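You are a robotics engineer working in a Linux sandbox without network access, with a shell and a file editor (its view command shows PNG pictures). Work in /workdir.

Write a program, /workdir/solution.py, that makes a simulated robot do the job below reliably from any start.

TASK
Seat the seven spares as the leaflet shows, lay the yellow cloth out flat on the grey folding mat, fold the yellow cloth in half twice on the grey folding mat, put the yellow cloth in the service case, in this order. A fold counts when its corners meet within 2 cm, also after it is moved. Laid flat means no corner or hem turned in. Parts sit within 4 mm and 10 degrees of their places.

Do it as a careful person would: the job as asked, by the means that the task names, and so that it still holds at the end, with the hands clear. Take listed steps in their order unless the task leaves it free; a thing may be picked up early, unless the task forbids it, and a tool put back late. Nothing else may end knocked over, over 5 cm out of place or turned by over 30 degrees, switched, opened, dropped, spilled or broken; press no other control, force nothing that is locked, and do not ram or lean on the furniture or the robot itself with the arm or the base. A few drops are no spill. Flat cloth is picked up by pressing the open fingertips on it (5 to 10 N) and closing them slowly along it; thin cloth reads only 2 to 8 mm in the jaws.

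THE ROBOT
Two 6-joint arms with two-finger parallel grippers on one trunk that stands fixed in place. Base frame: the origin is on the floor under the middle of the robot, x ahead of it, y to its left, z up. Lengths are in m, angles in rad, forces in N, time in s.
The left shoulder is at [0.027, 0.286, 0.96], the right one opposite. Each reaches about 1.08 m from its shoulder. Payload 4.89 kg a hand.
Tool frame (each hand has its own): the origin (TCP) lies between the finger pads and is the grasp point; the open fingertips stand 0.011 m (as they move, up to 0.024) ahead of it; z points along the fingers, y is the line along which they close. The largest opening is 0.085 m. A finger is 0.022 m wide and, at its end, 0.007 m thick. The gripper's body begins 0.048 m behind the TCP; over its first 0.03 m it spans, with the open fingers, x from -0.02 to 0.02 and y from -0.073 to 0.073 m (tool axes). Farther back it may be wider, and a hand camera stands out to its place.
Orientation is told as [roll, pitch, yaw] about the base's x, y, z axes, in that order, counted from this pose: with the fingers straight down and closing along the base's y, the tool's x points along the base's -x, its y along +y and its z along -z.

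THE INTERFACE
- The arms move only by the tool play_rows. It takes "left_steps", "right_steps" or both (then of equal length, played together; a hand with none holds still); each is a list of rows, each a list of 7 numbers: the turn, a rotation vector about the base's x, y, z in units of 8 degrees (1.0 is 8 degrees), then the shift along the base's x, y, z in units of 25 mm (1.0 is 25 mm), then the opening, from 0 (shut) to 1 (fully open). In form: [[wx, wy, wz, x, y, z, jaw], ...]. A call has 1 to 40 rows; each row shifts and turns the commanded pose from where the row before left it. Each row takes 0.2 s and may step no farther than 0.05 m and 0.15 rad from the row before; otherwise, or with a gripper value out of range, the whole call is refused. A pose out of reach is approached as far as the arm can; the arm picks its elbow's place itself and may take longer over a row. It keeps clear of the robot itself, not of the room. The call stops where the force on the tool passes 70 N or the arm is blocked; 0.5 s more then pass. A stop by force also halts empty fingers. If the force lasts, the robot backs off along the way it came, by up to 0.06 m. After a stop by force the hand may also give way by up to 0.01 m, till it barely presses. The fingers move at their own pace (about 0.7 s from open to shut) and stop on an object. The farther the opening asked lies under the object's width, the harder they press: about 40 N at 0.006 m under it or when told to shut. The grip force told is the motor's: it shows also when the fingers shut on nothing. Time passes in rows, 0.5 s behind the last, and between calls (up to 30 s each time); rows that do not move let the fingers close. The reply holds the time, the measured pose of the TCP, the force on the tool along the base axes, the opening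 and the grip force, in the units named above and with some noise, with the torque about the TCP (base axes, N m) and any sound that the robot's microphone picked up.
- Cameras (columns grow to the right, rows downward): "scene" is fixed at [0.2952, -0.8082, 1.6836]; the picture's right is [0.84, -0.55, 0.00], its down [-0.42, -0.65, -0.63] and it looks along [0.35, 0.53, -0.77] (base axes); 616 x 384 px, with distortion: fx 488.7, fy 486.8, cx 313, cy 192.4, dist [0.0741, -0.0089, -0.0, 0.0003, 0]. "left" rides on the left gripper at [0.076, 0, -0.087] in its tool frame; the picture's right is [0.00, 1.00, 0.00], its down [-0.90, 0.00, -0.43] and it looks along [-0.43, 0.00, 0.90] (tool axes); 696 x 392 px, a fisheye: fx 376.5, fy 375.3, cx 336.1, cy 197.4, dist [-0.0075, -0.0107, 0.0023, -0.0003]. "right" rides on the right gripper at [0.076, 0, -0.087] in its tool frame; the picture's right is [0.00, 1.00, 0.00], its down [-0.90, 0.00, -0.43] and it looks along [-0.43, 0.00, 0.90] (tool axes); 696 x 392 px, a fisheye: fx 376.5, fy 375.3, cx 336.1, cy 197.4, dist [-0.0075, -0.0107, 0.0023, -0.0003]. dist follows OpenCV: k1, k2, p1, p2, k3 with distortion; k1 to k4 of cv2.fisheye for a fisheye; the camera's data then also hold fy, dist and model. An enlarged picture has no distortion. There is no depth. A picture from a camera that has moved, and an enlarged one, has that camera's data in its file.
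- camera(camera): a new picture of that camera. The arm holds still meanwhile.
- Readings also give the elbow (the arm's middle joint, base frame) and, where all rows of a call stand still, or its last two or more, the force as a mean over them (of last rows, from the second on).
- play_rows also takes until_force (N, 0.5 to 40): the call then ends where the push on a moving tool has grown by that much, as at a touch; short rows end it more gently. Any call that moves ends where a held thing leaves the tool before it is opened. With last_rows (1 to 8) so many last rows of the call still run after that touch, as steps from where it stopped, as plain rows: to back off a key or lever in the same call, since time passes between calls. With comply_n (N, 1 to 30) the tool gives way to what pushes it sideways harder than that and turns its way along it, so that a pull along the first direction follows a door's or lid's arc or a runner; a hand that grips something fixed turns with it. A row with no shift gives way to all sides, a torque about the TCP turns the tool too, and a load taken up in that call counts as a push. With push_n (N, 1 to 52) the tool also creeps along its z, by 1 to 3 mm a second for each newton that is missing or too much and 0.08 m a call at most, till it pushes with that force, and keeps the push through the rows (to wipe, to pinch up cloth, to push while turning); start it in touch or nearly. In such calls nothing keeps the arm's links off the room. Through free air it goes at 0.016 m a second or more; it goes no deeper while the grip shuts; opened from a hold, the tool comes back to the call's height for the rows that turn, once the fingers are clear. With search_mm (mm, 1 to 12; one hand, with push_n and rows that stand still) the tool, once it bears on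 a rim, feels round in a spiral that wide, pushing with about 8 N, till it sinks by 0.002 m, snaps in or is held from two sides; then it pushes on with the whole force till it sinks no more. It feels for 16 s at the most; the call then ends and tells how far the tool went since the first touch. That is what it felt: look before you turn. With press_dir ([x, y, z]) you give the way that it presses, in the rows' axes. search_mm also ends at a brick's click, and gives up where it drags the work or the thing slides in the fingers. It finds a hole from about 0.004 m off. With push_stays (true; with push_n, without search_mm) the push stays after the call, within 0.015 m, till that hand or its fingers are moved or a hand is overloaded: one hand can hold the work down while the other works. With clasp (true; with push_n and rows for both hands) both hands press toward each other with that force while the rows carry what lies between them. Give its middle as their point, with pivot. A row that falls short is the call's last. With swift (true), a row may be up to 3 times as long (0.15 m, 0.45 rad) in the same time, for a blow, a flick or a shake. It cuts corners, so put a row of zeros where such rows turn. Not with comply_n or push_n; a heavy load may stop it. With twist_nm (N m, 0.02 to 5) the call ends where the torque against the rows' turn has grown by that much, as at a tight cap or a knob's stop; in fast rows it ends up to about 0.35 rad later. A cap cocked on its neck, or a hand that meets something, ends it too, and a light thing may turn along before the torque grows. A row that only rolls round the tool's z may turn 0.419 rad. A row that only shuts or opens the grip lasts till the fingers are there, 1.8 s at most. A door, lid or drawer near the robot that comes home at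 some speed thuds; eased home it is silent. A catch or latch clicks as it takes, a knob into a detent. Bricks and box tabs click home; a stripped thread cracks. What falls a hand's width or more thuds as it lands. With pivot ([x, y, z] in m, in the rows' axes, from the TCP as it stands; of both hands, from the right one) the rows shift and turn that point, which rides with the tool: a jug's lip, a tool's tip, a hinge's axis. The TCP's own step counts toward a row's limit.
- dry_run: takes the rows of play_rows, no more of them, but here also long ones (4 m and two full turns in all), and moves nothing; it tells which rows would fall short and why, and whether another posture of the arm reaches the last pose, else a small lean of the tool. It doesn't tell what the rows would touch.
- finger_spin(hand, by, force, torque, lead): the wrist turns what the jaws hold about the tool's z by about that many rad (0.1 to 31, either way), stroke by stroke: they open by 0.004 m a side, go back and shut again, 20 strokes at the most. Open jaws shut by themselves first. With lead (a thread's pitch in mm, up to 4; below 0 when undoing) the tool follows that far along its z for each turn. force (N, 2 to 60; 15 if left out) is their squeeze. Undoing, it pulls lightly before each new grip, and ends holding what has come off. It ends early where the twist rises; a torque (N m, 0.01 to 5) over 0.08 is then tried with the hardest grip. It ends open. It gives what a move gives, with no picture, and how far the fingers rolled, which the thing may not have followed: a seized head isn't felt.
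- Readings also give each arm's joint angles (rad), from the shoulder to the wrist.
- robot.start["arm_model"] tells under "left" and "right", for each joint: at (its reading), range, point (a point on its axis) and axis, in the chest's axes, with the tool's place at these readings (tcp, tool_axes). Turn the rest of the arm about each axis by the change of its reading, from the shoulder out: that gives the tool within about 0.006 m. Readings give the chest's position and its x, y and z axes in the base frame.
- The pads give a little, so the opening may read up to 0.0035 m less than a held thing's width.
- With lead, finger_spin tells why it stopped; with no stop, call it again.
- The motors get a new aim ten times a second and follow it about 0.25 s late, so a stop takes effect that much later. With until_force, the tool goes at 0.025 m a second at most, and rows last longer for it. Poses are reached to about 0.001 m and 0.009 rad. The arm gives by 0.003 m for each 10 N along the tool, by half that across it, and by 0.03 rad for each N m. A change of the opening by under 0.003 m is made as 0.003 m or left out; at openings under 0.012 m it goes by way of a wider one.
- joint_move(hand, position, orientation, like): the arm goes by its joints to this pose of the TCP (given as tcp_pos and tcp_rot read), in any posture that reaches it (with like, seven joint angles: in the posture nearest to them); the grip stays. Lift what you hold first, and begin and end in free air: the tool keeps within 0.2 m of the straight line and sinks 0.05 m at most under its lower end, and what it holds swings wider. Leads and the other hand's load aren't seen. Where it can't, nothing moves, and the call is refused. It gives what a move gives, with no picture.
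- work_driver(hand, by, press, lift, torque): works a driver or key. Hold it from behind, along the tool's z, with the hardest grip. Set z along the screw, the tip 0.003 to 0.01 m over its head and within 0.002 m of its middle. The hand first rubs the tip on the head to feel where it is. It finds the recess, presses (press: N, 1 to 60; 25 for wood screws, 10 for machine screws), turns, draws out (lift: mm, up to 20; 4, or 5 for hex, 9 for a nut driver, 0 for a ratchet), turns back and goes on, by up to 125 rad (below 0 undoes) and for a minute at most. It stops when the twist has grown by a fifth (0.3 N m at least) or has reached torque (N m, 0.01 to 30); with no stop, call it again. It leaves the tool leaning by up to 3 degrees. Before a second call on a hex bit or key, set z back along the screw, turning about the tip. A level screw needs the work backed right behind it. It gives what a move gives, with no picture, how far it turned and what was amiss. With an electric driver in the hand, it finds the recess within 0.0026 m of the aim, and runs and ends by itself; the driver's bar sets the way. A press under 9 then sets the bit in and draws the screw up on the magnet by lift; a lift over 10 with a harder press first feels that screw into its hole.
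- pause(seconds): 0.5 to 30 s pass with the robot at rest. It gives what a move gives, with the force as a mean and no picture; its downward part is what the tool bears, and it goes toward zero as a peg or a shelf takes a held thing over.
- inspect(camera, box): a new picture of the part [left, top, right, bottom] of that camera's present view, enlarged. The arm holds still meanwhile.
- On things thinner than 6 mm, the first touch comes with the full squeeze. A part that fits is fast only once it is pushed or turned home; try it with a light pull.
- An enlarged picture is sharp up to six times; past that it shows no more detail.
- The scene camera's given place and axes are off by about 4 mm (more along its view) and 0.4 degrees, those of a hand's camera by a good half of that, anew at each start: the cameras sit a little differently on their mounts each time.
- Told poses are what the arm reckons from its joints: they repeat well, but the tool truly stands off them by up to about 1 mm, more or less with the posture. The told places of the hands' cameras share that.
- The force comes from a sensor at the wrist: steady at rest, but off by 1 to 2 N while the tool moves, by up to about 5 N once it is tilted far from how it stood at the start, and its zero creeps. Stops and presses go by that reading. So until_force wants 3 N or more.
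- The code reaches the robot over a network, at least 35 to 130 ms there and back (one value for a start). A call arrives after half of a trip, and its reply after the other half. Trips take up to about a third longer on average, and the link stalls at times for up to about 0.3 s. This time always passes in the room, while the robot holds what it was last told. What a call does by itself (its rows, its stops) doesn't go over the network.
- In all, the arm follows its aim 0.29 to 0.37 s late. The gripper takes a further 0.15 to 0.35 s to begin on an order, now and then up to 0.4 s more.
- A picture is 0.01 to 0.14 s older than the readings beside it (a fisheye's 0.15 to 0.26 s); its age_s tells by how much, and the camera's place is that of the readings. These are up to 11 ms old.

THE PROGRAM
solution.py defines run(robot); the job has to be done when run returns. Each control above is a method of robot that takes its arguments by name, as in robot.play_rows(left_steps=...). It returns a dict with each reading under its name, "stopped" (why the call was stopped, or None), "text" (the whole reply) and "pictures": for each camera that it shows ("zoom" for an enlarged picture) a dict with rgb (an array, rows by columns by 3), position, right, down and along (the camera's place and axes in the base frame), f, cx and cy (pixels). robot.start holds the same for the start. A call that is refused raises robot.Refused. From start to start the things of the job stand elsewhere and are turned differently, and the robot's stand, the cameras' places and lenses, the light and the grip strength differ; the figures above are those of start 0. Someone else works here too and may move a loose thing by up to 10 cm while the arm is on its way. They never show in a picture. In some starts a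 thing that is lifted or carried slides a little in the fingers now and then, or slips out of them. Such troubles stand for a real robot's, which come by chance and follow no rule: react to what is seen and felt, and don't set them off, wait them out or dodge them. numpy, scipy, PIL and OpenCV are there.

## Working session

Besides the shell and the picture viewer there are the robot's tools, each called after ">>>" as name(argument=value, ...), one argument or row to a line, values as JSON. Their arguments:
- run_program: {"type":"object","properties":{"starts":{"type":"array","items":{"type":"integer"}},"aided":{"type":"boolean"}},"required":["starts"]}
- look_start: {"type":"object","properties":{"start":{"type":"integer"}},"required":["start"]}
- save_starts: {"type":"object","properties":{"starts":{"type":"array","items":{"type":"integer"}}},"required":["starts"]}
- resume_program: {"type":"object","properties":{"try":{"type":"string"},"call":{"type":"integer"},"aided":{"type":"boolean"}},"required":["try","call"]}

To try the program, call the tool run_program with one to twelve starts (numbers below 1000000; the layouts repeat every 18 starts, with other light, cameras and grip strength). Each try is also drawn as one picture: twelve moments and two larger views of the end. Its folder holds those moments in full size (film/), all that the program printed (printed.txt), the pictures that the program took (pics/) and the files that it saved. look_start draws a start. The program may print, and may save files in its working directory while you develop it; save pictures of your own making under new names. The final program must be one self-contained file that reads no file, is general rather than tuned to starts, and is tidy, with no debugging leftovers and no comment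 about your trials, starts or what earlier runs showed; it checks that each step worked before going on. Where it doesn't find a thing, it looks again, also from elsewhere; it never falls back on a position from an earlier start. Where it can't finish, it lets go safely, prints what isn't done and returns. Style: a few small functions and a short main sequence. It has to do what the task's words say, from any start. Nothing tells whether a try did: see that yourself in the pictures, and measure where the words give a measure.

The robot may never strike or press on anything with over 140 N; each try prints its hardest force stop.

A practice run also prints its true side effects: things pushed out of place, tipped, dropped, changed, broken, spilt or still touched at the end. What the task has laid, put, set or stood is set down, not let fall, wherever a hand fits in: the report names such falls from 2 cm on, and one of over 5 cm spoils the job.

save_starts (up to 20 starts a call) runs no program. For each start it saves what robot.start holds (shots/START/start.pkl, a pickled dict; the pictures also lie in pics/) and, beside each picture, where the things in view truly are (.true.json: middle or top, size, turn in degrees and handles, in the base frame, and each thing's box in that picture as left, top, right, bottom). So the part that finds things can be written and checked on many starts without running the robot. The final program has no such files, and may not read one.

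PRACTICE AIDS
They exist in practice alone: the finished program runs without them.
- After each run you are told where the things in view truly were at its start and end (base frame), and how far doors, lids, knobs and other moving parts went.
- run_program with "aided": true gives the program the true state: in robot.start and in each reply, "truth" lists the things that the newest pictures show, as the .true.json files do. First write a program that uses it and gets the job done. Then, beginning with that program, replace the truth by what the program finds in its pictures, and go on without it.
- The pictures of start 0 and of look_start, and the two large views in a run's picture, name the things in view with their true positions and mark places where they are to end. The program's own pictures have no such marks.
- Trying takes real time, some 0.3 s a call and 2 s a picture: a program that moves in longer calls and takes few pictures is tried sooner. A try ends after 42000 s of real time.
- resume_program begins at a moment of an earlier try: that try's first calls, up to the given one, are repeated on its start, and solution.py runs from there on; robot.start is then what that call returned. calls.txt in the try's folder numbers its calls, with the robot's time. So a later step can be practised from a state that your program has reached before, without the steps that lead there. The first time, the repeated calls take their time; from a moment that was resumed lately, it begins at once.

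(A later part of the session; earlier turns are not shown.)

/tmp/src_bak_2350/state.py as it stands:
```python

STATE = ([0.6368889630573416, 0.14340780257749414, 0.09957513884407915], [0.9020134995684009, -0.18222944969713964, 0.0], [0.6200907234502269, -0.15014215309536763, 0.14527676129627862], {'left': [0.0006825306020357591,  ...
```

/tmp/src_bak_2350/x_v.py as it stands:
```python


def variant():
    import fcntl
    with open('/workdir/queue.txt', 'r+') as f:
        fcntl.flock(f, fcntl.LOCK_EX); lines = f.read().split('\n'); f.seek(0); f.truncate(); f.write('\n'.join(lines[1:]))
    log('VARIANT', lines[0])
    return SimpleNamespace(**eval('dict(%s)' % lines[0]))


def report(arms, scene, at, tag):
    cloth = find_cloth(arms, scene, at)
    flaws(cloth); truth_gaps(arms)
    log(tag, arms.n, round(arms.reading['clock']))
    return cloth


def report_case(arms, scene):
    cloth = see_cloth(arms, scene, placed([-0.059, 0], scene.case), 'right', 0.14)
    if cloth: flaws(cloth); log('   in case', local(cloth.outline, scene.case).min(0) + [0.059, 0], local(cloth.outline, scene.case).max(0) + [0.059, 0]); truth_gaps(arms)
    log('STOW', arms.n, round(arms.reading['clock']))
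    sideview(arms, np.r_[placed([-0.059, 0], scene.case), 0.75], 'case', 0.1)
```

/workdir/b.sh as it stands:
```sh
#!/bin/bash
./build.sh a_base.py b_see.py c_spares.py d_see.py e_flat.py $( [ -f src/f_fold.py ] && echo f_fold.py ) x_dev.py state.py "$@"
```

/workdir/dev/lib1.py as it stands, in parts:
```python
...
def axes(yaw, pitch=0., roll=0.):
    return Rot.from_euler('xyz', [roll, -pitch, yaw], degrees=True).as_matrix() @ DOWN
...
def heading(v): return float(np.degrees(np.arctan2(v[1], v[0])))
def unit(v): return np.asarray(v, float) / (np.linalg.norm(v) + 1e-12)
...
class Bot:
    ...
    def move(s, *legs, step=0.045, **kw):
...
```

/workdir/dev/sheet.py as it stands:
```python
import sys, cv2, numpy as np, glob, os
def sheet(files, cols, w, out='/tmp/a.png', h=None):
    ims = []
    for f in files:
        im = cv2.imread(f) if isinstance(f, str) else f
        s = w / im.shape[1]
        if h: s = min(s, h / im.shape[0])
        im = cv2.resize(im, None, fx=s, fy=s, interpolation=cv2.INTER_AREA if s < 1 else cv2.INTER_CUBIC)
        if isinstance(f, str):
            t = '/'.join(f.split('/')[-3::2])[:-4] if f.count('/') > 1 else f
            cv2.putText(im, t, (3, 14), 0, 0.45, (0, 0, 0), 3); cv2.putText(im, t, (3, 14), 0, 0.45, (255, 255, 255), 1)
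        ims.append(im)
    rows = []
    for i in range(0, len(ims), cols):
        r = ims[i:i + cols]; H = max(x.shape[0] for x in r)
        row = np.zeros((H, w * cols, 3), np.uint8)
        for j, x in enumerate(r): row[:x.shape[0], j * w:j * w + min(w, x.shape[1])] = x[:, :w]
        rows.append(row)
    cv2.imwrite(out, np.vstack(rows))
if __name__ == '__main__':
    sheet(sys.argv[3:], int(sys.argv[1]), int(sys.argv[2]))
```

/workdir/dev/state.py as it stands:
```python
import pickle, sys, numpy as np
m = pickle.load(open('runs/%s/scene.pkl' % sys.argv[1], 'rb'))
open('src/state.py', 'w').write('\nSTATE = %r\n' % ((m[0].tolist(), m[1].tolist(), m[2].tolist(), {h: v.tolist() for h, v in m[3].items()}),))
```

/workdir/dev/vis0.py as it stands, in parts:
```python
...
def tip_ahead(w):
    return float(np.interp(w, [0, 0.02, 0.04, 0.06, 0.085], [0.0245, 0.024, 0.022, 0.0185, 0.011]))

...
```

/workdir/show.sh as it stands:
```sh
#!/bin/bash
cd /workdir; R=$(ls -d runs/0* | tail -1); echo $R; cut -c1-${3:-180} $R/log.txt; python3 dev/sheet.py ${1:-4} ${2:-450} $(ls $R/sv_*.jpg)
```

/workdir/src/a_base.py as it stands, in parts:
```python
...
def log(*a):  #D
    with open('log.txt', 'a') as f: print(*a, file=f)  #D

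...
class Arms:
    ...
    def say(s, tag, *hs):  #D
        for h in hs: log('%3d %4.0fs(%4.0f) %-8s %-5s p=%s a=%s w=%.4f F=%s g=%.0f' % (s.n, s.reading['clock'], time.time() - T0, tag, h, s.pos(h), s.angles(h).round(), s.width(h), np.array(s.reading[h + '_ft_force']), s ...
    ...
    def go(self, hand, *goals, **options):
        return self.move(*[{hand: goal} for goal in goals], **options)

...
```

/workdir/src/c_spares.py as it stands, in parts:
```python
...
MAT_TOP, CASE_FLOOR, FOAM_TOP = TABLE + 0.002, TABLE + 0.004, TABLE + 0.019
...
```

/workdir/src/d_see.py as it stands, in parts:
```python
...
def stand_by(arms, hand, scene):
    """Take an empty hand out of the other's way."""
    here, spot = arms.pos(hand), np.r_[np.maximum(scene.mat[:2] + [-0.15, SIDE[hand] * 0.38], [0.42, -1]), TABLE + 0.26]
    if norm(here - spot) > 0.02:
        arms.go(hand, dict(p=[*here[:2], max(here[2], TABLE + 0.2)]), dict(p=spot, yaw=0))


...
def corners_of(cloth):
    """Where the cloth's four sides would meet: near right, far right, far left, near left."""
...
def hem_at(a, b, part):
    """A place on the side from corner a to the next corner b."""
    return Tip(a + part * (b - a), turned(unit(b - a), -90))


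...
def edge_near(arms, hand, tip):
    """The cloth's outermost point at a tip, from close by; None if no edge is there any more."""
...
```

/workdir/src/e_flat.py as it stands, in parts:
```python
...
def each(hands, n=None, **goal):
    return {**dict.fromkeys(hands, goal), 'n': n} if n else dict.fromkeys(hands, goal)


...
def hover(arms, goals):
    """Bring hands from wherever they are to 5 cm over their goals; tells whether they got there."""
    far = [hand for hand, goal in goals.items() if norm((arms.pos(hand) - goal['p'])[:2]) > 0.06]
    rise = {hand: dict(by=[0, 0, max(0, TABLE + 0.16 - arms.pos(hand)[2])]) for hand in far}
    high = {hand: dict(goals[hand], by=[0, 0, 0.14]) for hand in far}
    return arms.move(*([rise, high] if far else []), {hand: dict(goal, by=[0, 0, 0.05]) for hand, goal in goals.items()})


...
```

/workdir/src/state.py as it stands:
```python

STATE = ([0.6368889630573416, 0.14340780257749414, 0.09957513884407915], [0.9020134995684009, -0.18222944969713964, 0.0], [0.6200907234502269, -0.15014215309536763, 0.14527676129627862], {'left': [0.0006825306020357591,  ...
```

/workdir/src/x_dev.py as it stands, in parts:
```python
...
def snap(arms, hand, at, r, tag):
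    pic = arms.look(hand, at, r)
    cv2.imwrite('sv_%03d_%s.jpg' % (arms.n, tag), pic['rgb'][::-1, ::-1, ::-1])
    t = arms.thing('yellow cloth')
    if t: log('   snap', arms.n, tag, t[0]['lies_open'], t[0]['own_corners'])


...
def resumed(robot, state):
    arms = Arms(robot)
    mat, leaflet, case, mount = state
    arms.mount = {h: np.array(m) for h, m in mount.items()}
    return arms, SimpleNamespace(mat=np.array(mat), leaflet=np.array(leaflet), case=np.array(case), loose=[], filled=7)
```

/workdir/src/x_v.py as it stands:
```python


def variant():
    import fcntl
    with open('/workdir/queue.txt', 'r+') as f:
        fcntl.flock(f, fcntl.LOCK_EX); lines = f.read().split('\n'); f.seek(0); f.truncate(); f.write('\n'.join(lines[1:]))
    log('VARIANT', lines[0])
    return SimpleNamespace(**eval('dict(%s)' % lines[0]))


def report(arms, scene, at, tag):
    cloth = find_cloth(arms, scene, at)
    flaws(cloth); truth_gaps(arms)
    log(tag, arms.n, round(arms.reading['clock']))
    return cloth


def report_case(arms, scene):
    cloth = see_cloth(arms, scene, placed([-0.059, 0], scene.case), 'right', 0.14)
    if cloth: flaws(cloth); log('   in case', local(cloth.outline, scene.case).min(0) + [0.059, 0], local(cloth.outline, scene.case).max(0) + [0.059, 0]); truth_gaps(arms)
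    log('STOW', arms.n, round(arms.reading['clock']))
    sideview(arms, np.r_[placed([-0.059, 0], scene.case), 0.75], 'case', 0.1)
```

View /tmp/a.png

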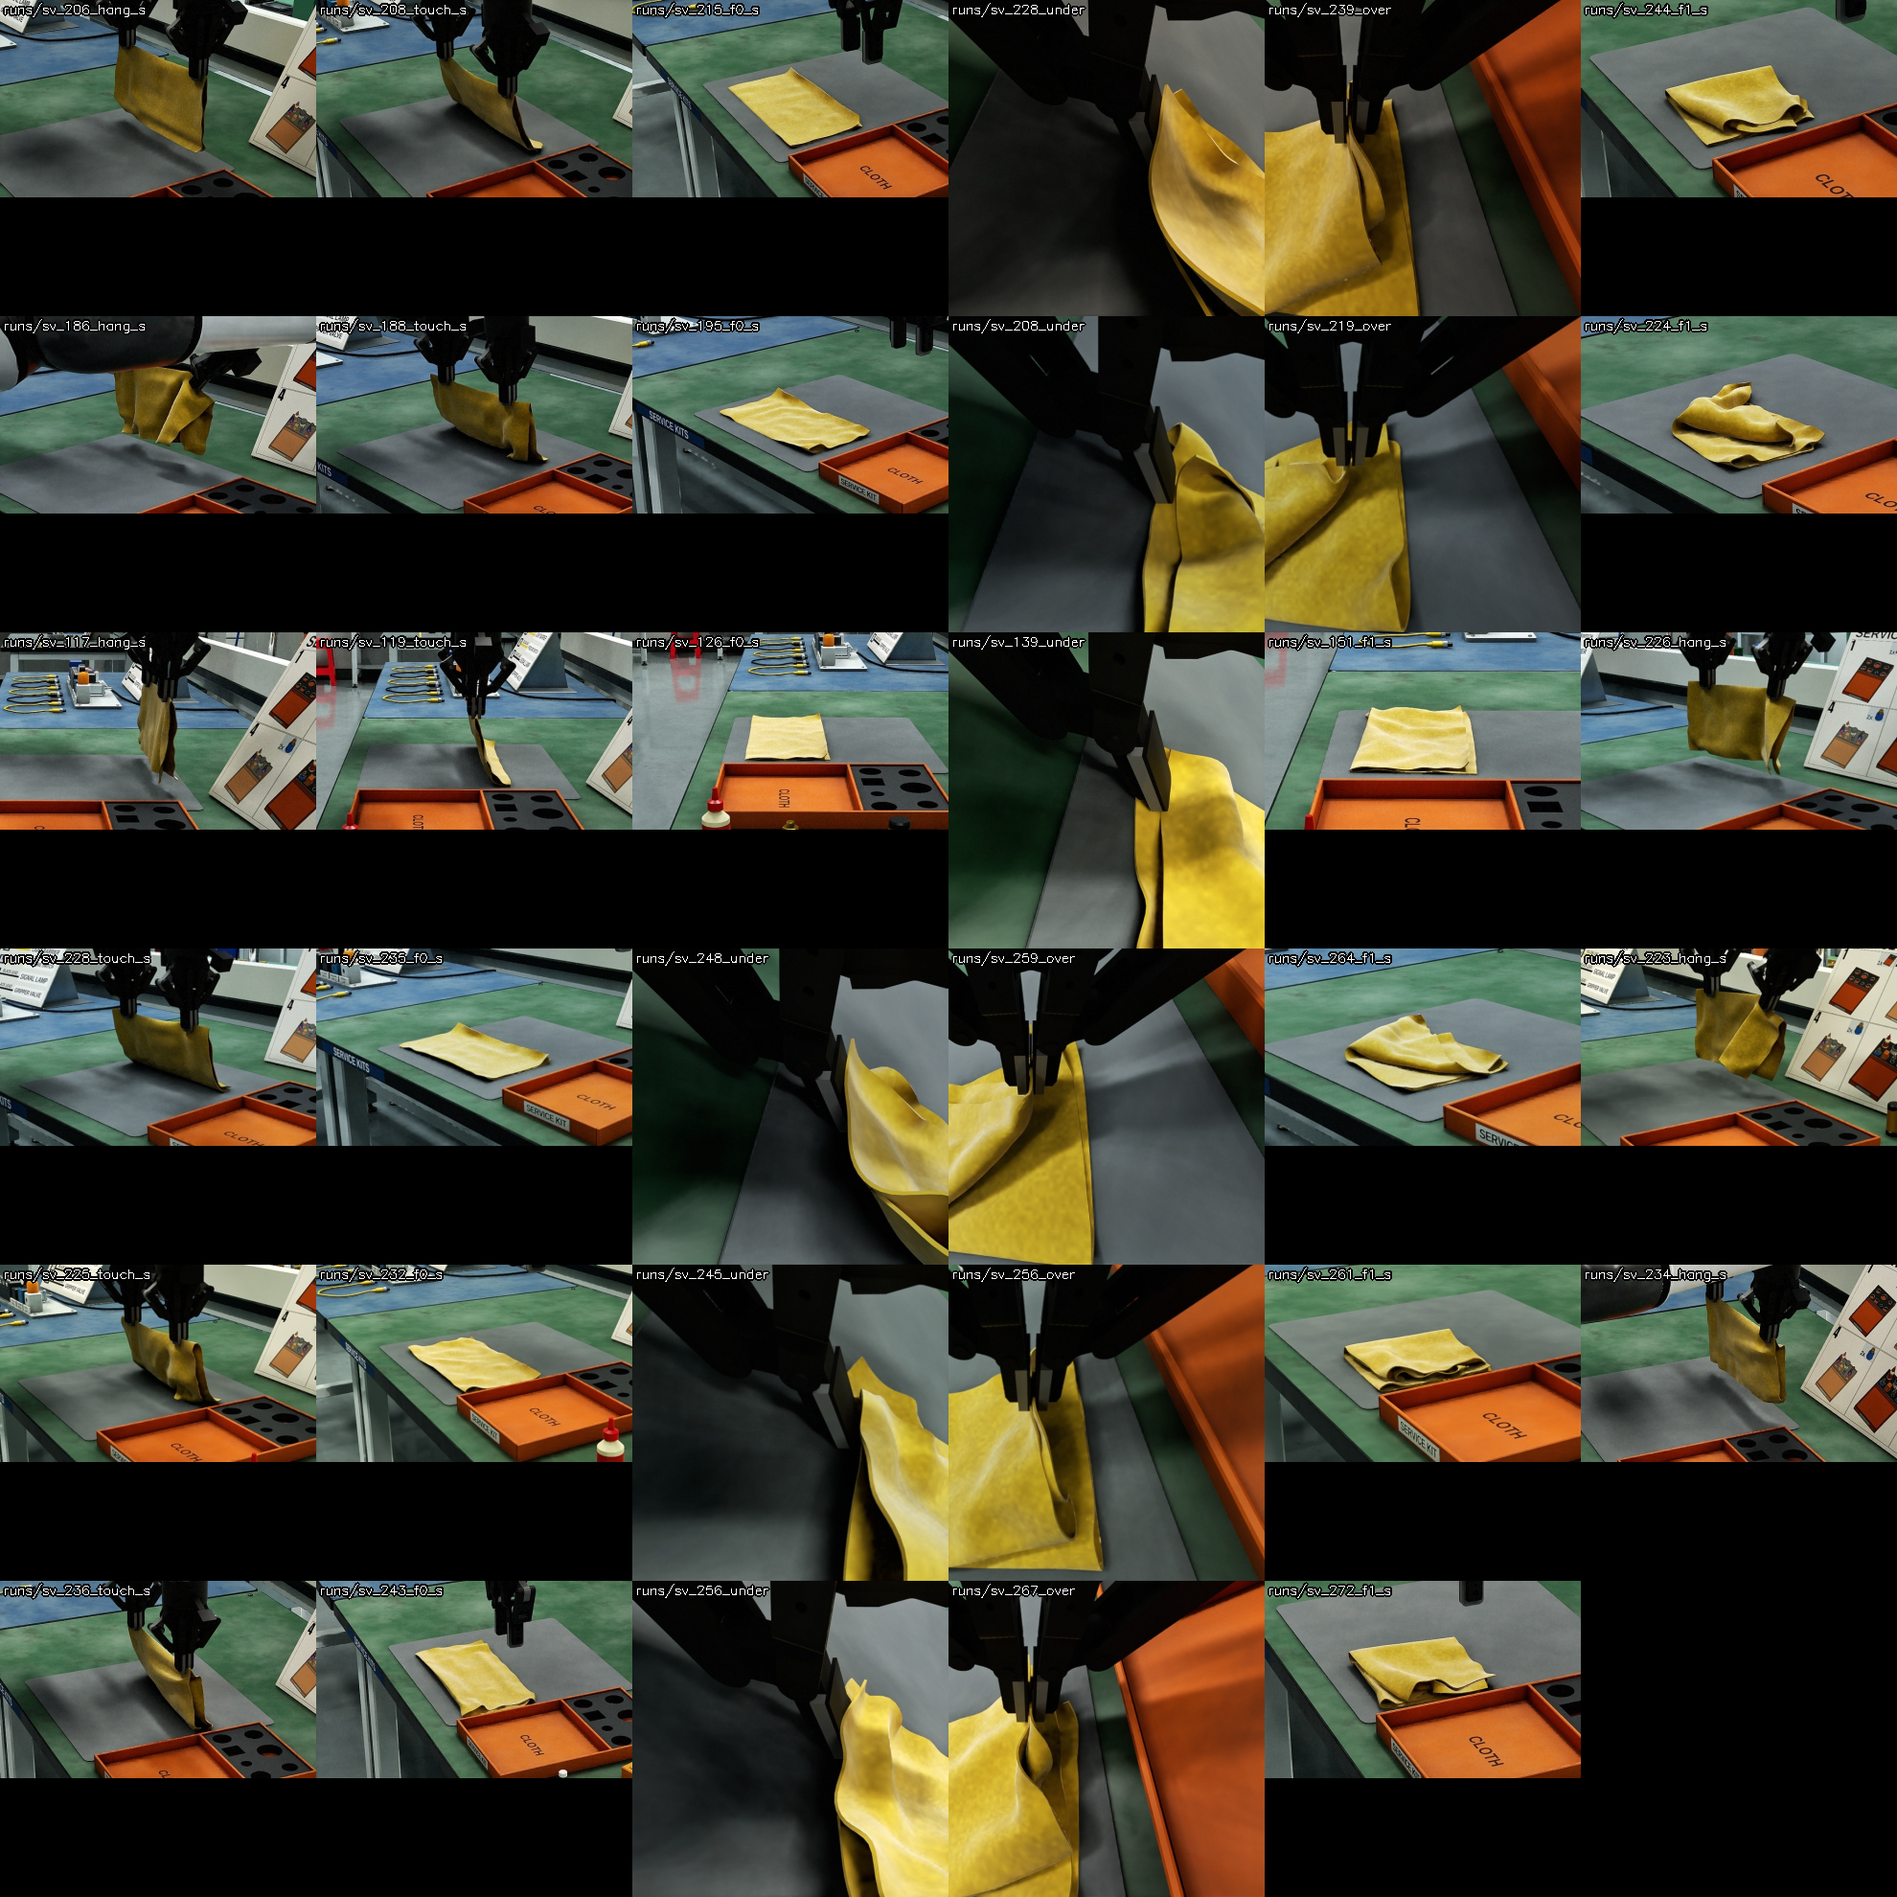

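```bash
cd /workdir; for f in m_w2 m_w3 m_w5 m_w6 m_v1 m_y3; do echo "== $f"; cat src/$f.py | grep -v '^$' | cut -c1-190; done; grep -o "push_n=[A-Za-z0-9_.]*" runs/03[2-9]*/solution.py runs/04[1-9]*/solution.py runs/05*/solution.py runs/06*/solution.py | cut -d: -f2 | sort | uniq -c
```

```text
== m_w2
def gather(arms, spots, yaws, layers, opening=0.042):
    down = {hand: tips_at(hand, spots[hand], MAT_TOP + 0.003 + 0.001 * layers, yaws[hand], opening) for hand in spots}
    hover(arms, down)
    arms.move(raised(down, 0.008, step=0.015), raised(down, 0, n=3))
    arms.move(each(spots, 4), each(spots, 7, w=0.014), each(spots, w=0), push_n=7)
    arms.say('shut', *spots)
    arms.move(each(spots, 2, by=[0, 0, 0.02]))
    arms.say('gathered', *spots)
def drape(arms, ends, yaws, roll, tag):
    def at(short, z, roll=0, opening=0):
        return leaning(ends, yaws, short, z, roll, opening)
    arms.move(each(ends, 6, by=[0, 0, 0.11]), at(0.18, 0.125), step=0.02)
    sideview(arms, arms.pos(list(ends)[0]) - [0, 0, 0.07], tag + 'hang', 0.12)
    arms.move(at(0.11, 0.09), at(0.055, 0.04, 0.7 * roll), at(0.023, 0.014, roll), step=0.015)
    arms.move({**at(0.037, 0.028, roll, 0.04), 'n': 4}, each(ends, 5), {**at(0, 0.028, roll, 0.04), 'n': 5}, each(ends, 3), each(ends, 3, by=[0, 0, 0.04]))
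def report(arms, scene, at, tag):
    cloth = find_cloth(arms, scene, at)
    flaws(cloth); truth_gaps(arms)
    sideview(arms, np.r_[cloth.outline.mean(0), 0.75], tag, 0.11)
    log(tag, arms.n)
    return cloth
def run(robot):
    arms, scene = resumed(robot, STATE)
    cloth = find_cloth(arms, scene, scene.mat)
    nr, fr, fl, nl = corners_of(cloth)
    right, left = (nr + fr) / 2, (nl + fl) / 2
    spots = dict(left=right + 0.82 * (left - right), right=right + 0.18 * (left - right))
    gather(arms, spots, {hand: heading(left - right) - 90 + far_yaws(scene)[hand] for hand in HANDS}, 1)
    span = norm(spots['left'] - spots['right'])
    drape(arms, {hand: Tip(scene.mat[:2] + [0.04, SIDE[hand] * span / 2], along(0)) for hand in HANDS}, far_yaws(scene), 30, 'f1')
    cloth = report(arms, scene, scene.mat[:2] - [0.03, 0], 'FOLD1')
    nr, fr, fl, nl = corners_of(cloth)
    far, near = (fr + fl) / 2, (nr + nl) / 2
    stand_by(arms, 'left', scene)
    gather(arms, dict(right=far + 0.3 * (near - far)), dict(right=heading(fl - fr) - 90), 2)
    snap(arms, 'right', arms.pos('right') - [0.04, 0, 0.03], 0.07, 'grip')
    drape(arms, dict(right=Tip(scene.mat[:2] + [-0.03, -0.08], along(-90))), dict(right=0), 45, 'f2')
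    cloth = report(arms, scene, scene.mat[:2] - [0.05, 0], 'FOLD2')
== m_w3
def run(robot):
    arms, scene = resumed(robot, STATE)
    cloth = find_cloth(arms, scene, scene.mat)
    nr, fr, fl, nl = corners_of(cloth)
    far, near = (fr + fl) / 2, (nr + nl) / 2
    stand_by(arms, 'left', scene)
    yaw = dict(right=heading(fl - fr) - 90)
    gather(arms, dict(right=far + 0.07 * (near - far)), yaw, 2)
    snap(arms, 'right', arms.pos('right') - [0.06, 0, 0.03], 0.08, 'grip')
    sideview(arms, np.r_[(far + near) / 2, 0.76], 'g1', 0.09)
    drape(arms, dict(right=Tip(scene.mat[:2] + [0.02, -0.08], along(-90))), dict(right=0), 45, 'f2')
    cloth = report(arms, scene, scene.mat[:2] - [0.05, 0], 'FOLD2')
== m_w5
def plough(arms, hand, tip, yaw, bite, drop, force, steady, tag):
    out = closing_way(yaw, tip); first = bite + 0.003
    def goal(at, opening):
        roll = np.degrees(drop / ((first if steady else opening) + 0.007))
        return {hand: tips_at(hand, at + out * (opening / 2 - bite), MAT_TOP + 0.003, yaw, opening, -roll * along(yaw + 90) @ out)}
    hover(arms, goal(tip.at, first))
    at = edge_near(arms, hand, tip.at, out)
    at = tip.at if at is None else at
    arms.move(raised(goal(at, first), 0.025), raised(goal(at, first), 0.008, step=0.01), raised(goal(at, first), 0.001, n=3))
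    def ft():
        r = [arms.robot.pause(seconds=0.5) for _ in range(2)]; arms.n += 2
        return np.mean([[x[hand + '_mean force'], x[hand + '_wrist_torque']] for x in r], 0)
    arms.move(each([hand], 3, by=[0, 0, 0.006])); free = ft()
    arms.move(each([hand], 2, by=[0, 0, -0.006]))
    arms.move(each([hand], 6), push_n=force, push_stays=True); f, t = ft() - free
    lever = (np.array([-t[1], t[0]]) - 0.021 * f[:2]) / f[2]
    log(tag, 'force', f, 'outer share %.2f' % (0.5 + lever @ out / (first + 0.007)))
    arms.move(each([hand], 2), *[{**goal(at, o), 'n': 1} for o in np.linspace(first, 0.014, 6)[1:]], each([hand], 2), push_n=force)
    arms.say('half', hand)
    snap(arms, hand, arms.pos(hand) - [0, 0, 0.015], 0.035, tag + 'a')
    arms.move(each([hand], w=0), push_n=force)
    arms.move(each([hand], 3, by=[0, 0, 0.03]), each([hand], 2))
    arms.say(tag, hand)
    snap(arms, hand, arms.pos(hand) - [0, 0, 0.035], 0.05, tag + 'b')
    arms.move(each([hand], 2, by=[0, 0, -0.024]), each([hand], 4, w=0.06, by=[*0.022 * out, 0]), each([hand], 2), each([hand], 3, by=[0, 0, 0.05]))
def run(robot):
    arms, scene = resumed(robot, STATE)
    cloth = find_cloth(arms, scene, scene.mat[:2] - [0.07, 0])
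    nr, fr, fl, nl = corners_of(cloth)
    V = dict(A=(0.05, 0.0015, 10, False), B=(0.05, 0.002, 10, False), C=(0.05, 0.0025, 10, False), D=(0.05, 0.001, 10, False), E=(0.05, 0.002, 10, True))
    for a, b, part, yaw, v in [(fr, nr, 0.5, 0, 'B'), (nl, fl, 0.5, 0, 'A'), (fl, fr, 0.5, -90, 'D'), (fl, fr, 0.28, -90, 'C'), (fl, fr, 0.72, -90, 'E')]:
        plough(arms, 'left', Tip(a + part * (b - a), turned(unit(b - a), 90)), yaw, *V[v], v)
    find_cloth(arms, scene, scene.mat[:2] - [0.07, 0])
== m_w6
def scoop(arms, hand, tip, yaw, bite, squeeze, lift, tag):
    out = closing_way(yaw, tip); first = bite + 0.004; side = along(yaw + 90) @ out
    def goal(at, opening, rise, dz=0):
        tilt = np.degrees(np.arcsin(rise / (opening + 0.003))); frame = axes(yaw, 0, tilt * side)
        pin = np.r_[at - bite * out, MAT_TOP + 0.002 + dz + 0.007 * np.sin(np.radians(max(tilt, 0)))]
        return {hand: dict(p=pin + side * frame[:, 1] * opening / 2 - frame[:, 2] * tip_ahead(opening), yaw=yaw, tilt=(0, tilt * side), w=opening)}
    hover(arms, goal(tip.at, first, -0.0018))
    at = edge_near(arms, hand, tip.at, out)
    at = tip.at if at is None else at
    arms.move(goal(at, first, -0.0018, 0.025), {**goal(at, first, -0.0018, 0.008), 'step': 0.01}, {**goal(at, first, -0.0018, 0.001), 'n': 3})
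    o = bite - squeeze
    arms.move(each([hand], 4), {**goal(at, o, -0.0018, 0.001), 'n': 3}, each([hand], 3), {**goal(at, o, lift, 0.001), 'n': 5}, each([hand], 2), push_n=8)
    arms.say('half', hand)
    snap(arms, hand, arms.pos(hand) - [0, 0, 0.015], 0.035, tag + 'a')
    arms.move({**goal(at, 0.014, 0.002, 0.001), 'n': 5}, each([hand], w=0), push_n=5)
    arms.move(each([hand], 3, by=[0, 0, 0.03]), each([hand], 2))
    arms.say(tag, hand)
    snap(arms, hand, arms.pos(hand) - [0, 0, 0.035], 0.05, tag + 'b')
    arms.move(each([hand], 2, by=[0, 0, -0.024]), each([hand], 4, w=0.06, by=[*0.022 * out, 0]), each([hand], 2), each([hand], 3, by=[0, 0, 0.05]))
def run(robot):
    arms, scene = resumed(robot, STATE)
    cloth = find_cloth(arms, scene, scene.mat[:2] - [0.07, 0])
    nr, fr, fl, nl = corners_of(cloth)
    V = dict(A=(0.030, 0.006, 0.010), B=(0.037, 0.007, 0.013), C=(0.048, 0.007, 0.018))
    for a, b, part, yaw, v in [(fr, nr, 0.5, 0, 'A'), (nl, fl, 0.5, 0, 'B'), (fl, fr, 0.5, -90, 'C'), (fl, fr, 0.25, -90, 'A'), (fl, fr, 0.75, -90, 'B')]:
        scoop(arms, 'left', Tip(a + part * (b - a), turned(unit(b - a), 90)), yaw, *V[v], v)
    find_cloth(arms, scene, scene.mat[:2] - [0.07, 0])
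== m_v1
def run(robot):
    V = variant()
    arms, scene = resumed(robot, STATE)
    cloth = report(arms, scene, scene.mat[:2] - [0.07, 0], 'START')
    nr, fr, fl, nl = corners_of(cloth)
    out, back = unit(nl + fl - nr - fr), unit(nl + nr - fl - fr)
    entry, hem = nl + V.entry * (fl - nl), nl + V.part * (fl - nl)
    yaw = heading(out) - 90
    arms.go('left', outer_at(hem + 0.06 * out, MAT_TOP + 0.1, out, yaw, 0.055, 45))
    at = plough(arms, 'right', Tip(nl - V.inset * out, back), yaw + 90, V.bite, 0.002, V.force)
    arms.go('right', outer_at(at - back * (V.bite + V.inward), MAT_TOP + V.lift, back, yaw + 90, 0, 40), step=0.01)
    arms.say('lifted', 'right')
    arms.go('left', outer_at(entry + 0.02 * out, MAT_TOP + 0.03, out, yaw, 0.055, 45), outer_at(entry + 0.015 * out, MAT_TOP + 0.001, out, yaw, 0.055, 45), step=0.015)
    arms.go('left', outer_at(entry - V.depth * out, MAT_TOP + 0.001, out, yaw, 0.055, 45), outer_at(hem - V.depth * out, MAT_TOP + 0.002, out, yaw, 0.055, 45), step=0.006)
    arms.say('under', 'left')
    snap(arms, 'left', np.r_[hem - 0.01 * out, 0.76], 0.06, 'b')
    arms.go('right', outer_at(at - back * (V.bite - 0.004), MAT_TOP + 0.004, back, yaw + 90, 0, 40), step=0.01)
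    arms.move(*[{'left': outer_at(hem - V.depth * out, MAT_TOP + 0.002 + 0.006 * (1 - o / 0.055), out, yaw, o, 45), 'n': 2} for o in (0.04, 0.027, 0.014)], each(['left'], w=0))
    arms.say('shut', 'left')
    arms.move({'right': outer_at(at - back * (V.bite - 0.006), MAT_TOP + 0.003, back, yaw + 90, 0.03, 40), 'n': 4}, each(['right'], 3),
              each(['right'], 4, by=[*0.03 * back, 0.01]), each(['right'], 3, by=[0, 0, 0.08]))
    snap(arms, 'left', np.r_[hem - 0.01 * out, 0.76], 0.06, 'c')
    target = nr + V.part * (fr - nr); grip = V.depth + 0.002
    def over(part, z, lean, opening=0):
        return outer_at(hem - grip * out + part * (target - hem + 2 * grip * out), MAT_TOP + z, out, yaw, opening, lean)
    stand_by(arms, 'right', scene)
    for k, stage in enumerate(V.path):
        arms.go('left', over(*stage), step=0.015)
    arms.say('over', 'left')
    snap(arms, 'left', arms.pos('left') - [0, 0, 0.03], 0.08, 'd')
    arms.move(each(['left'], w=0.05), each(['left'], 3), each(['left'], 3, by=[*-0.012 * out, 0.02]), each(['left'], 5, by=[0, 0, 0.04], tilt=(0, 0)))
    cloth = report(arms, scene, (nr + fr) / 2 + 0.07 * out, 'FOLD2')
    sideview(arms, np.r_[cloth.outline.mean(0), 0.75], 'e', 0.1)
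== m_y3
def run(robot):
    arms, scene = resumed(robot, STATE)
    cloth = find_cloth(arms, scene, scene.mat)
    nr, fr, fl, nl = corners_of(cloth)
    g = 0.06 / CLOTH
    out = turned(unit(fl - fr), -90)
    hems = dict(left=Tip(fl + g * (fr - fl), out), right=Tip(fr + g * (fl - fr), out)); dst = dict(left=nl + g * (nr - nl), right=nr + g * (nl - nr))
    yaws = {h: heading(out) - 90 * s for h, s in SIDE.items()}
    def both(tag):
        for h in HANDS: snap(arms, h, np.r_[dst[h] + 0.03 * out + [0, 0.02 * SIDE[h]], 0.755], 0.06, tag + h[0])
    pinch(arms, hems, yaws)
    turn_over(arms, hems, dst, 1)
    both('over')
    arms.move(each(HANDS, 4, w=0.04, by=[*(out * 0.014), 0.012]), each(HANDS, 3))
    both('open')
    arms.move(each(HANDS, by=[*(-out * 0.05), 0]), step=0.01)
    both('out')
    arms.move(each(HANDS, by=[0, 0, 0.05]), step=0.02)
    iron(arms, {h: Tip(dst[h], -out) for h in HANDS}, yaws, 2)
    both('iron')
    topview(arms, scene.mat, 'iron', False)
    iron(arms, {'left': Tip(nl, unit(unit(nl - nr) - out))}, {'left': -135}, 2)
    topview(arms, scene.mat, 'corner', False)
      2 push_n=10
     42 push_n=25
      5 push_n=3
      6 push_n=4
      1 push_n=5
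     31 push_n=6
     98 push_n=7
      1 push_n=8
     66 push_n=force
```

```bash
cd /workdir; python3 dev/state.py 072_start9; cat > src/m_u1.py <<'E'


def edge_goal(at, yaw, pitch, opening, z, roll=0):
    frame = axes(yaw, pitch, roll)
    return dict(p=np.r_[at, MAT_TOP + z] - frame[:, 2] * tip_ahead(opening) - 0.011 * frame[:, 0], yaw=yaw, tilt=(pitch, roll), w=opening)


def dry(arms, tag, *legs):
    rows, end = arms.rows([{**leg, 'n': 4} for leg in legs], 1)
    r = arms.robot.dry_run(**{h + '_steps': rows[h] for h in rows}); arms.n += 1
    log(tag, ' | '.join(l for l in r['text'].split('\n') if not l.startswith(('left_', 'right_', 'chest', 'clock')))[:260])


def run(robot):
    arms, scene = resumed(robot, STATE)
    cloth = report(arms, scene, scene.mat[:2] - [0.07, 0], 'START')
    nr, fr, fl, nl = corners_of(cloth)
    C, M = (nr + nl) / 2, (fr + fl) / 2
    out = unit(M - C); way = heading(out)
    arms.move(dict(left=edge_goal(M + [0.05, 0.1], -180, 0, 0.042, 0.2), right=edge_goal(C + [-0.03, -0.1], 0, 0, 0.042, 0.2)))
    for pl, pr in (0, 0), (10, 10), (20, 20), (10, 25):
        dry(arms, 'pitch %d %d' % (pl, pr), *[dict(left=edge_goal(M + [0, y], -180, pl, 0.042, z, -roll), right=edge_goal(C + [0, y], 0, pr, 0.042, z, roll)) for y, z, roll in ((0, 0.1, 0), (0, 0.004, 0), (0.12, 0.15, 0), (-0.1, 0.014, 45))])
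    stand_by(arms, 'right', scene)
    for part, force, pitch, over in (0.5, 25, 0, 0.0), (0.25, 45, 0, 0.0), (0.75, 10, 25, 0.002):
        tip = hem_at(fr, fl, part)
        hover(arms, {'left': edge_goal(tip.at, way - 180, pitch, 0.042, 0.004)})
        snap(arms, 'left', np.r_[tip.at, 0.745], 0.035, 'a')
        tip = edge_near(arms, 'left', tip) or tip
        at = tip.at - over * out
        arms.go('left', edge_goal(at, way - 180, pitch, 0.042, 0.012), step=0.015)
        arms.move({'left': edge_goal(at, way - 180, pitch, 0.042, 0.005), 'n': 3})
        arms.move(each(['left'], 6), push_n=force, push_stays=True); arms.say('press', 'left')
        snap(arms, 'left', np.r_[tip.at, 0.745], 0.035, 'b')
        arms.move(each(['left'], 2), each(['left'], 7, w=0.014), each(['left'], w=0), push_n=force); arms.say('shut', 'left')
        arms.move(each(['left'], 3, by=[0, 0, 0.025])); arms.say('lift', 'left')
        snap(arms, 'left', np.r_[tip.at, 0.755], 0.05, 'c')
        arms.move(each(['left'], 3, by=[0, 0, -0.015]), each(['left'], 4, w=0.05), each(['left'], 3), each(['left'], 3, by=[0, 0, 0.04]))
E
./b.sh x_v.py m_u1.py; sed -n 124,128p runs/072_start9/calls.txt
```

```text
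1537 solution.py
124 252.8 s play_rows
125 253.9 s pause
126 254.0 s inspect
127 254.6 s inspect
128 257.4 s play_rows
```

>>> resume_program(
  try="072_start9",
  call=126,
  aided=true,
)

```text
start 9: the program ran to its end; ended at 340 s after 56 calls; force stops 0; side effects: none; picture: runs/073_start9/film.png
truly, at the start (base frame, m): oil bottle middle [0.596, -0.418, 0.782], turned -74.0 degrees; grease pot middle [0.727, -0.577, 0.762], turned 83.0 degrees; filter cartridge middle [0.535, -0.46, 0.764], turned -36.0 degrees; spare relay middle [0.771, -0.384, 0.762], turned -3.0 degrees; shock absorber middle [0.689, -0.383, 0.77], turned -36.0 degrees; suction cup middle [0.827, -0.437, 0.761], turned 128.0 degrees; suction cup middle [0.541, -0.405, 0.761], turned -92.0 degrees; yellow cloth middle [0.605, 0.3, 0.759], its own corners [[0.656, 0.361, 0.741], [0.65, 0.301, 0.741], [0.52, 0.244, 0.741], [0.649, 0.259, 0.741]], 24% lying open; grey folding mat top [0.688, 0.043, 0.742], turned -90.0 degrees; case top [0.611, -0.25, 0.744], turned -90.0 degrees; service case middle [0.67, -0.25, 0.752], turned -90.0 degrees; leaflet middle [0.996, -0.174, 0.873], turned -104.0 degrees
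truly, at the end (base frame, m): oil bottle middle [0.596, -0.418, 0.782], turned -74.0 degrees; grease pot middle [0.727, -0.577, 0.762], turned 83.0 degrees; filter cartridge middle [0.535, -0.46, 0.764], turned -36.0 degrees; spare relay middle [0.771, -0.384, 0.762], turned -3.0 degrees; shock absorber middle [0.689, -0.383, 0.77], turned -36.0 degrees; suction cup middle [0.827, -0.437, 0.761], turned 128.0 degrees; suction cup middle [0.541, -0.405, 0.761], turned -92.0 degrees; yellow cloth middle [0.623, 0.065, 0.746], its own corners [[0.704, -0.054, 0.745], [0.696, 0.185, 0.744], [0.671, 0.207, 0.744], [0.684, -0.065, 0.743]], 51% lying open; grey folding mat top [0.688, 0.043, 0.742], turned -90.0 degrees; case top [0.611, -0.25, 0.744], turned -90.0 degrees; service case middle [0.67, -0.25, 0.752], turned -90.0 degrees; leaflet middle [0.996, -0.174, 0.873], turned -104.0 degrees
```

```bash
cd /workdir; ./show.sh 3 500 300
```

```text
runs/073_start9
   cloth 5 left area 0.52 0.51 [[0.681, -0.078, 0.753], [0.675, 0.197, 0.753], [0.671, 0.207, 0.743], [0.685, -0.065, 0.743]]
   flaws [([0.548, 0.205], 135, 65), ([0.682, 0.207], 47, 20)] sides [0.1435 0.2861 0.1314 0.2788] diag [0.314 0.314]
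   GAPS [275, 272, 15, 17, 285, 262] 2d [275, 272, 11, 14, 285, 262] z [10. 10.  0.  0.] 0.51
START 5 256
pitch 0 0 left hand would fall short: row 4, 5 (row 4: the arm would meet the other arm; short by 0.028 m and 0.0 rad; no clear posture reaches the last pose from here) | right hand would fall short: row 4, 5 (row 4: the arm would meet the other arm; short by 0.033 m an
pitch 10 10 left hand would fall short: row 16 (row 16: joint 3 at its end (1 is at the shoulder); short by 0.004 m and 0.017 rad; no clear posture reaches the last pose from here)
pitch 20 20 left hand would fall short: row 16 (row 16: joint 3 at its end (1 is at the shoulder); short by 0.036 m and 0.105 rad; no clear posture reaches the last pose from here)
pitch 10 25 left hand would fall short: row 16 (row 16: joint 3 at its end (1 is at the shoulder); short by 0.004 m and 0.017 rad; no clear posture reaches the last pose from here)
   snap 14 a 0.51 [[0.681, -0.078, 0.753], [0.675, 0.197, 0.753], [0.671, 0.207, 0.743], [0.685, -0.065, 0.743]]
   edge left [-2.8]
 19  275s( 541) press    left  p=[0.672  0.0631 0.7656] a=[-180.   -0.   -0.] w=0.0445 F=[-7.3  2.2 26.5] g=7
   snap 21 b 0.52 [[0.682, -0.078, 0.751], [0.677, 0.198, 0.752], [0.671, 0.207, 0.743], [0.685, -0.064, 0.743]]
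 22  280s( 557) shut     left  p=[0.6741 0.0625 0.7682] a=[-180.   -1.    0.] w=0.0049 F=[ 0.6  0.2 25.3] g=13
  SHORT 23 left [   0.6741    0.0625    0.7932 -179.6223   -0.6303    0.1146    0.    ] [0.6714 0.0639 0.7799] [-179.6796   -0.2292   -0.1719] ["left joints allow a turn about the tool's z of: [0.175, -5.76]"]
 23  282s( 565) lift     left  p=[0.6714 0.0639 0.7799] a=[-180.   -0.   -0.] w=0.0023 F=[-0.3 -0.2 -0.9] g=22
   snap 25 c 0.49 [[0.7, -0.056, 0.752], [0.693, 0.179, 0.75], [0.671, 0.207, 0.744], [0.685, -0.065, 0.743]]
   snap 29 a 0.49 [[0.699, -0.059, 0.752], [0.692, 0.183, 0.75], [0.671, 0.207, 0.744], [0.685, -0.065, 0.743]]
   edge left [1.2]
 34  296s( 599) press    left  p=[ 0.6774 -0.0088  0.7648] a=[-180.   -0.   -1.] w=0.0464 F=[-12.    2.7  43.5] g=11
   snap 36 b 0.5 [[0.701, -0.059, 0.744], [0.692, 0.183, 0.75], [0.671, 0.207, 0.744], [0.685, -0.065, 0.743]]
 37  301s( 618) shut     left  p=[ 0.6814 -0.009   0.768 ] a=[-180.   -1.    0.] w=0.0068 F=[-2.4  2.3 43. ] g=16
  SHORT 38 left [   0.6814   -0.009     0.793  -179.7942   -0.573     0.4011    0.    ] [ 0.6776 -0.0079  0.7693] [-179.7942   -0.1719    0.    ] ["left joints allow a turn about the tool's z of: [0.349, -5.76]"]
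 38  303s( 624) lift     left  p=[ 0.6776 -0.0079  0.7693] a=[-180.   -0.    0.] w=0.0023 F=[0.8 0.4 0.2] g=21
   snap 40 c 0.5 [[0.702, -0.046, 0.746], [0.694, 0.186, 0.749], [0.671, 0.207, 0.744], [0.684, -0.065, 0.743]]
   snap 44 a 0.5 [[0.704, -0.054, 0.746], [0.694, 0.186, 0.749], [0.671, 0.207, 0.744], [0.684, -0.065, 0.743]]
   edge left [2.8]
 49  328s( 685) press    left  p=[0.6816 0.1317 0.7678] a=[-180.   25.    0.] w=0.0426 F=[3.7 0.3 8.6] g=1
   snap 51 b 0.5 [[0.704, -0.054, 0.746], [0.695, 0.187, 0.743], [0.671, 0.207, 0.744], [0.684, -0.065, 0.743]]
  STOPPED 52 stopped in row 7 (left hand): the held thing left the tool; the commanded pose is now the measured one
 52  333s( 697) shut     left  p=[0.6812 0.1305 0.769 ] a=[-180.   25.    1.] w=0.0239 F=[-0.5  0.8  0.8] g=0
 53  335s( 700) lift     left  p=[0.6811 0.1304 0.7933] a=[-180.   25.    1.] w=0.0000 F=[ 0.4  0.8 -1. ] g=16
   snap 55 c 0.51 [[0.704, -0.054, 0.745], [0.696, 0.185, 0.744], [0.671, 0.207, 0.744], [0.684, -0.065, 0.743]]
```

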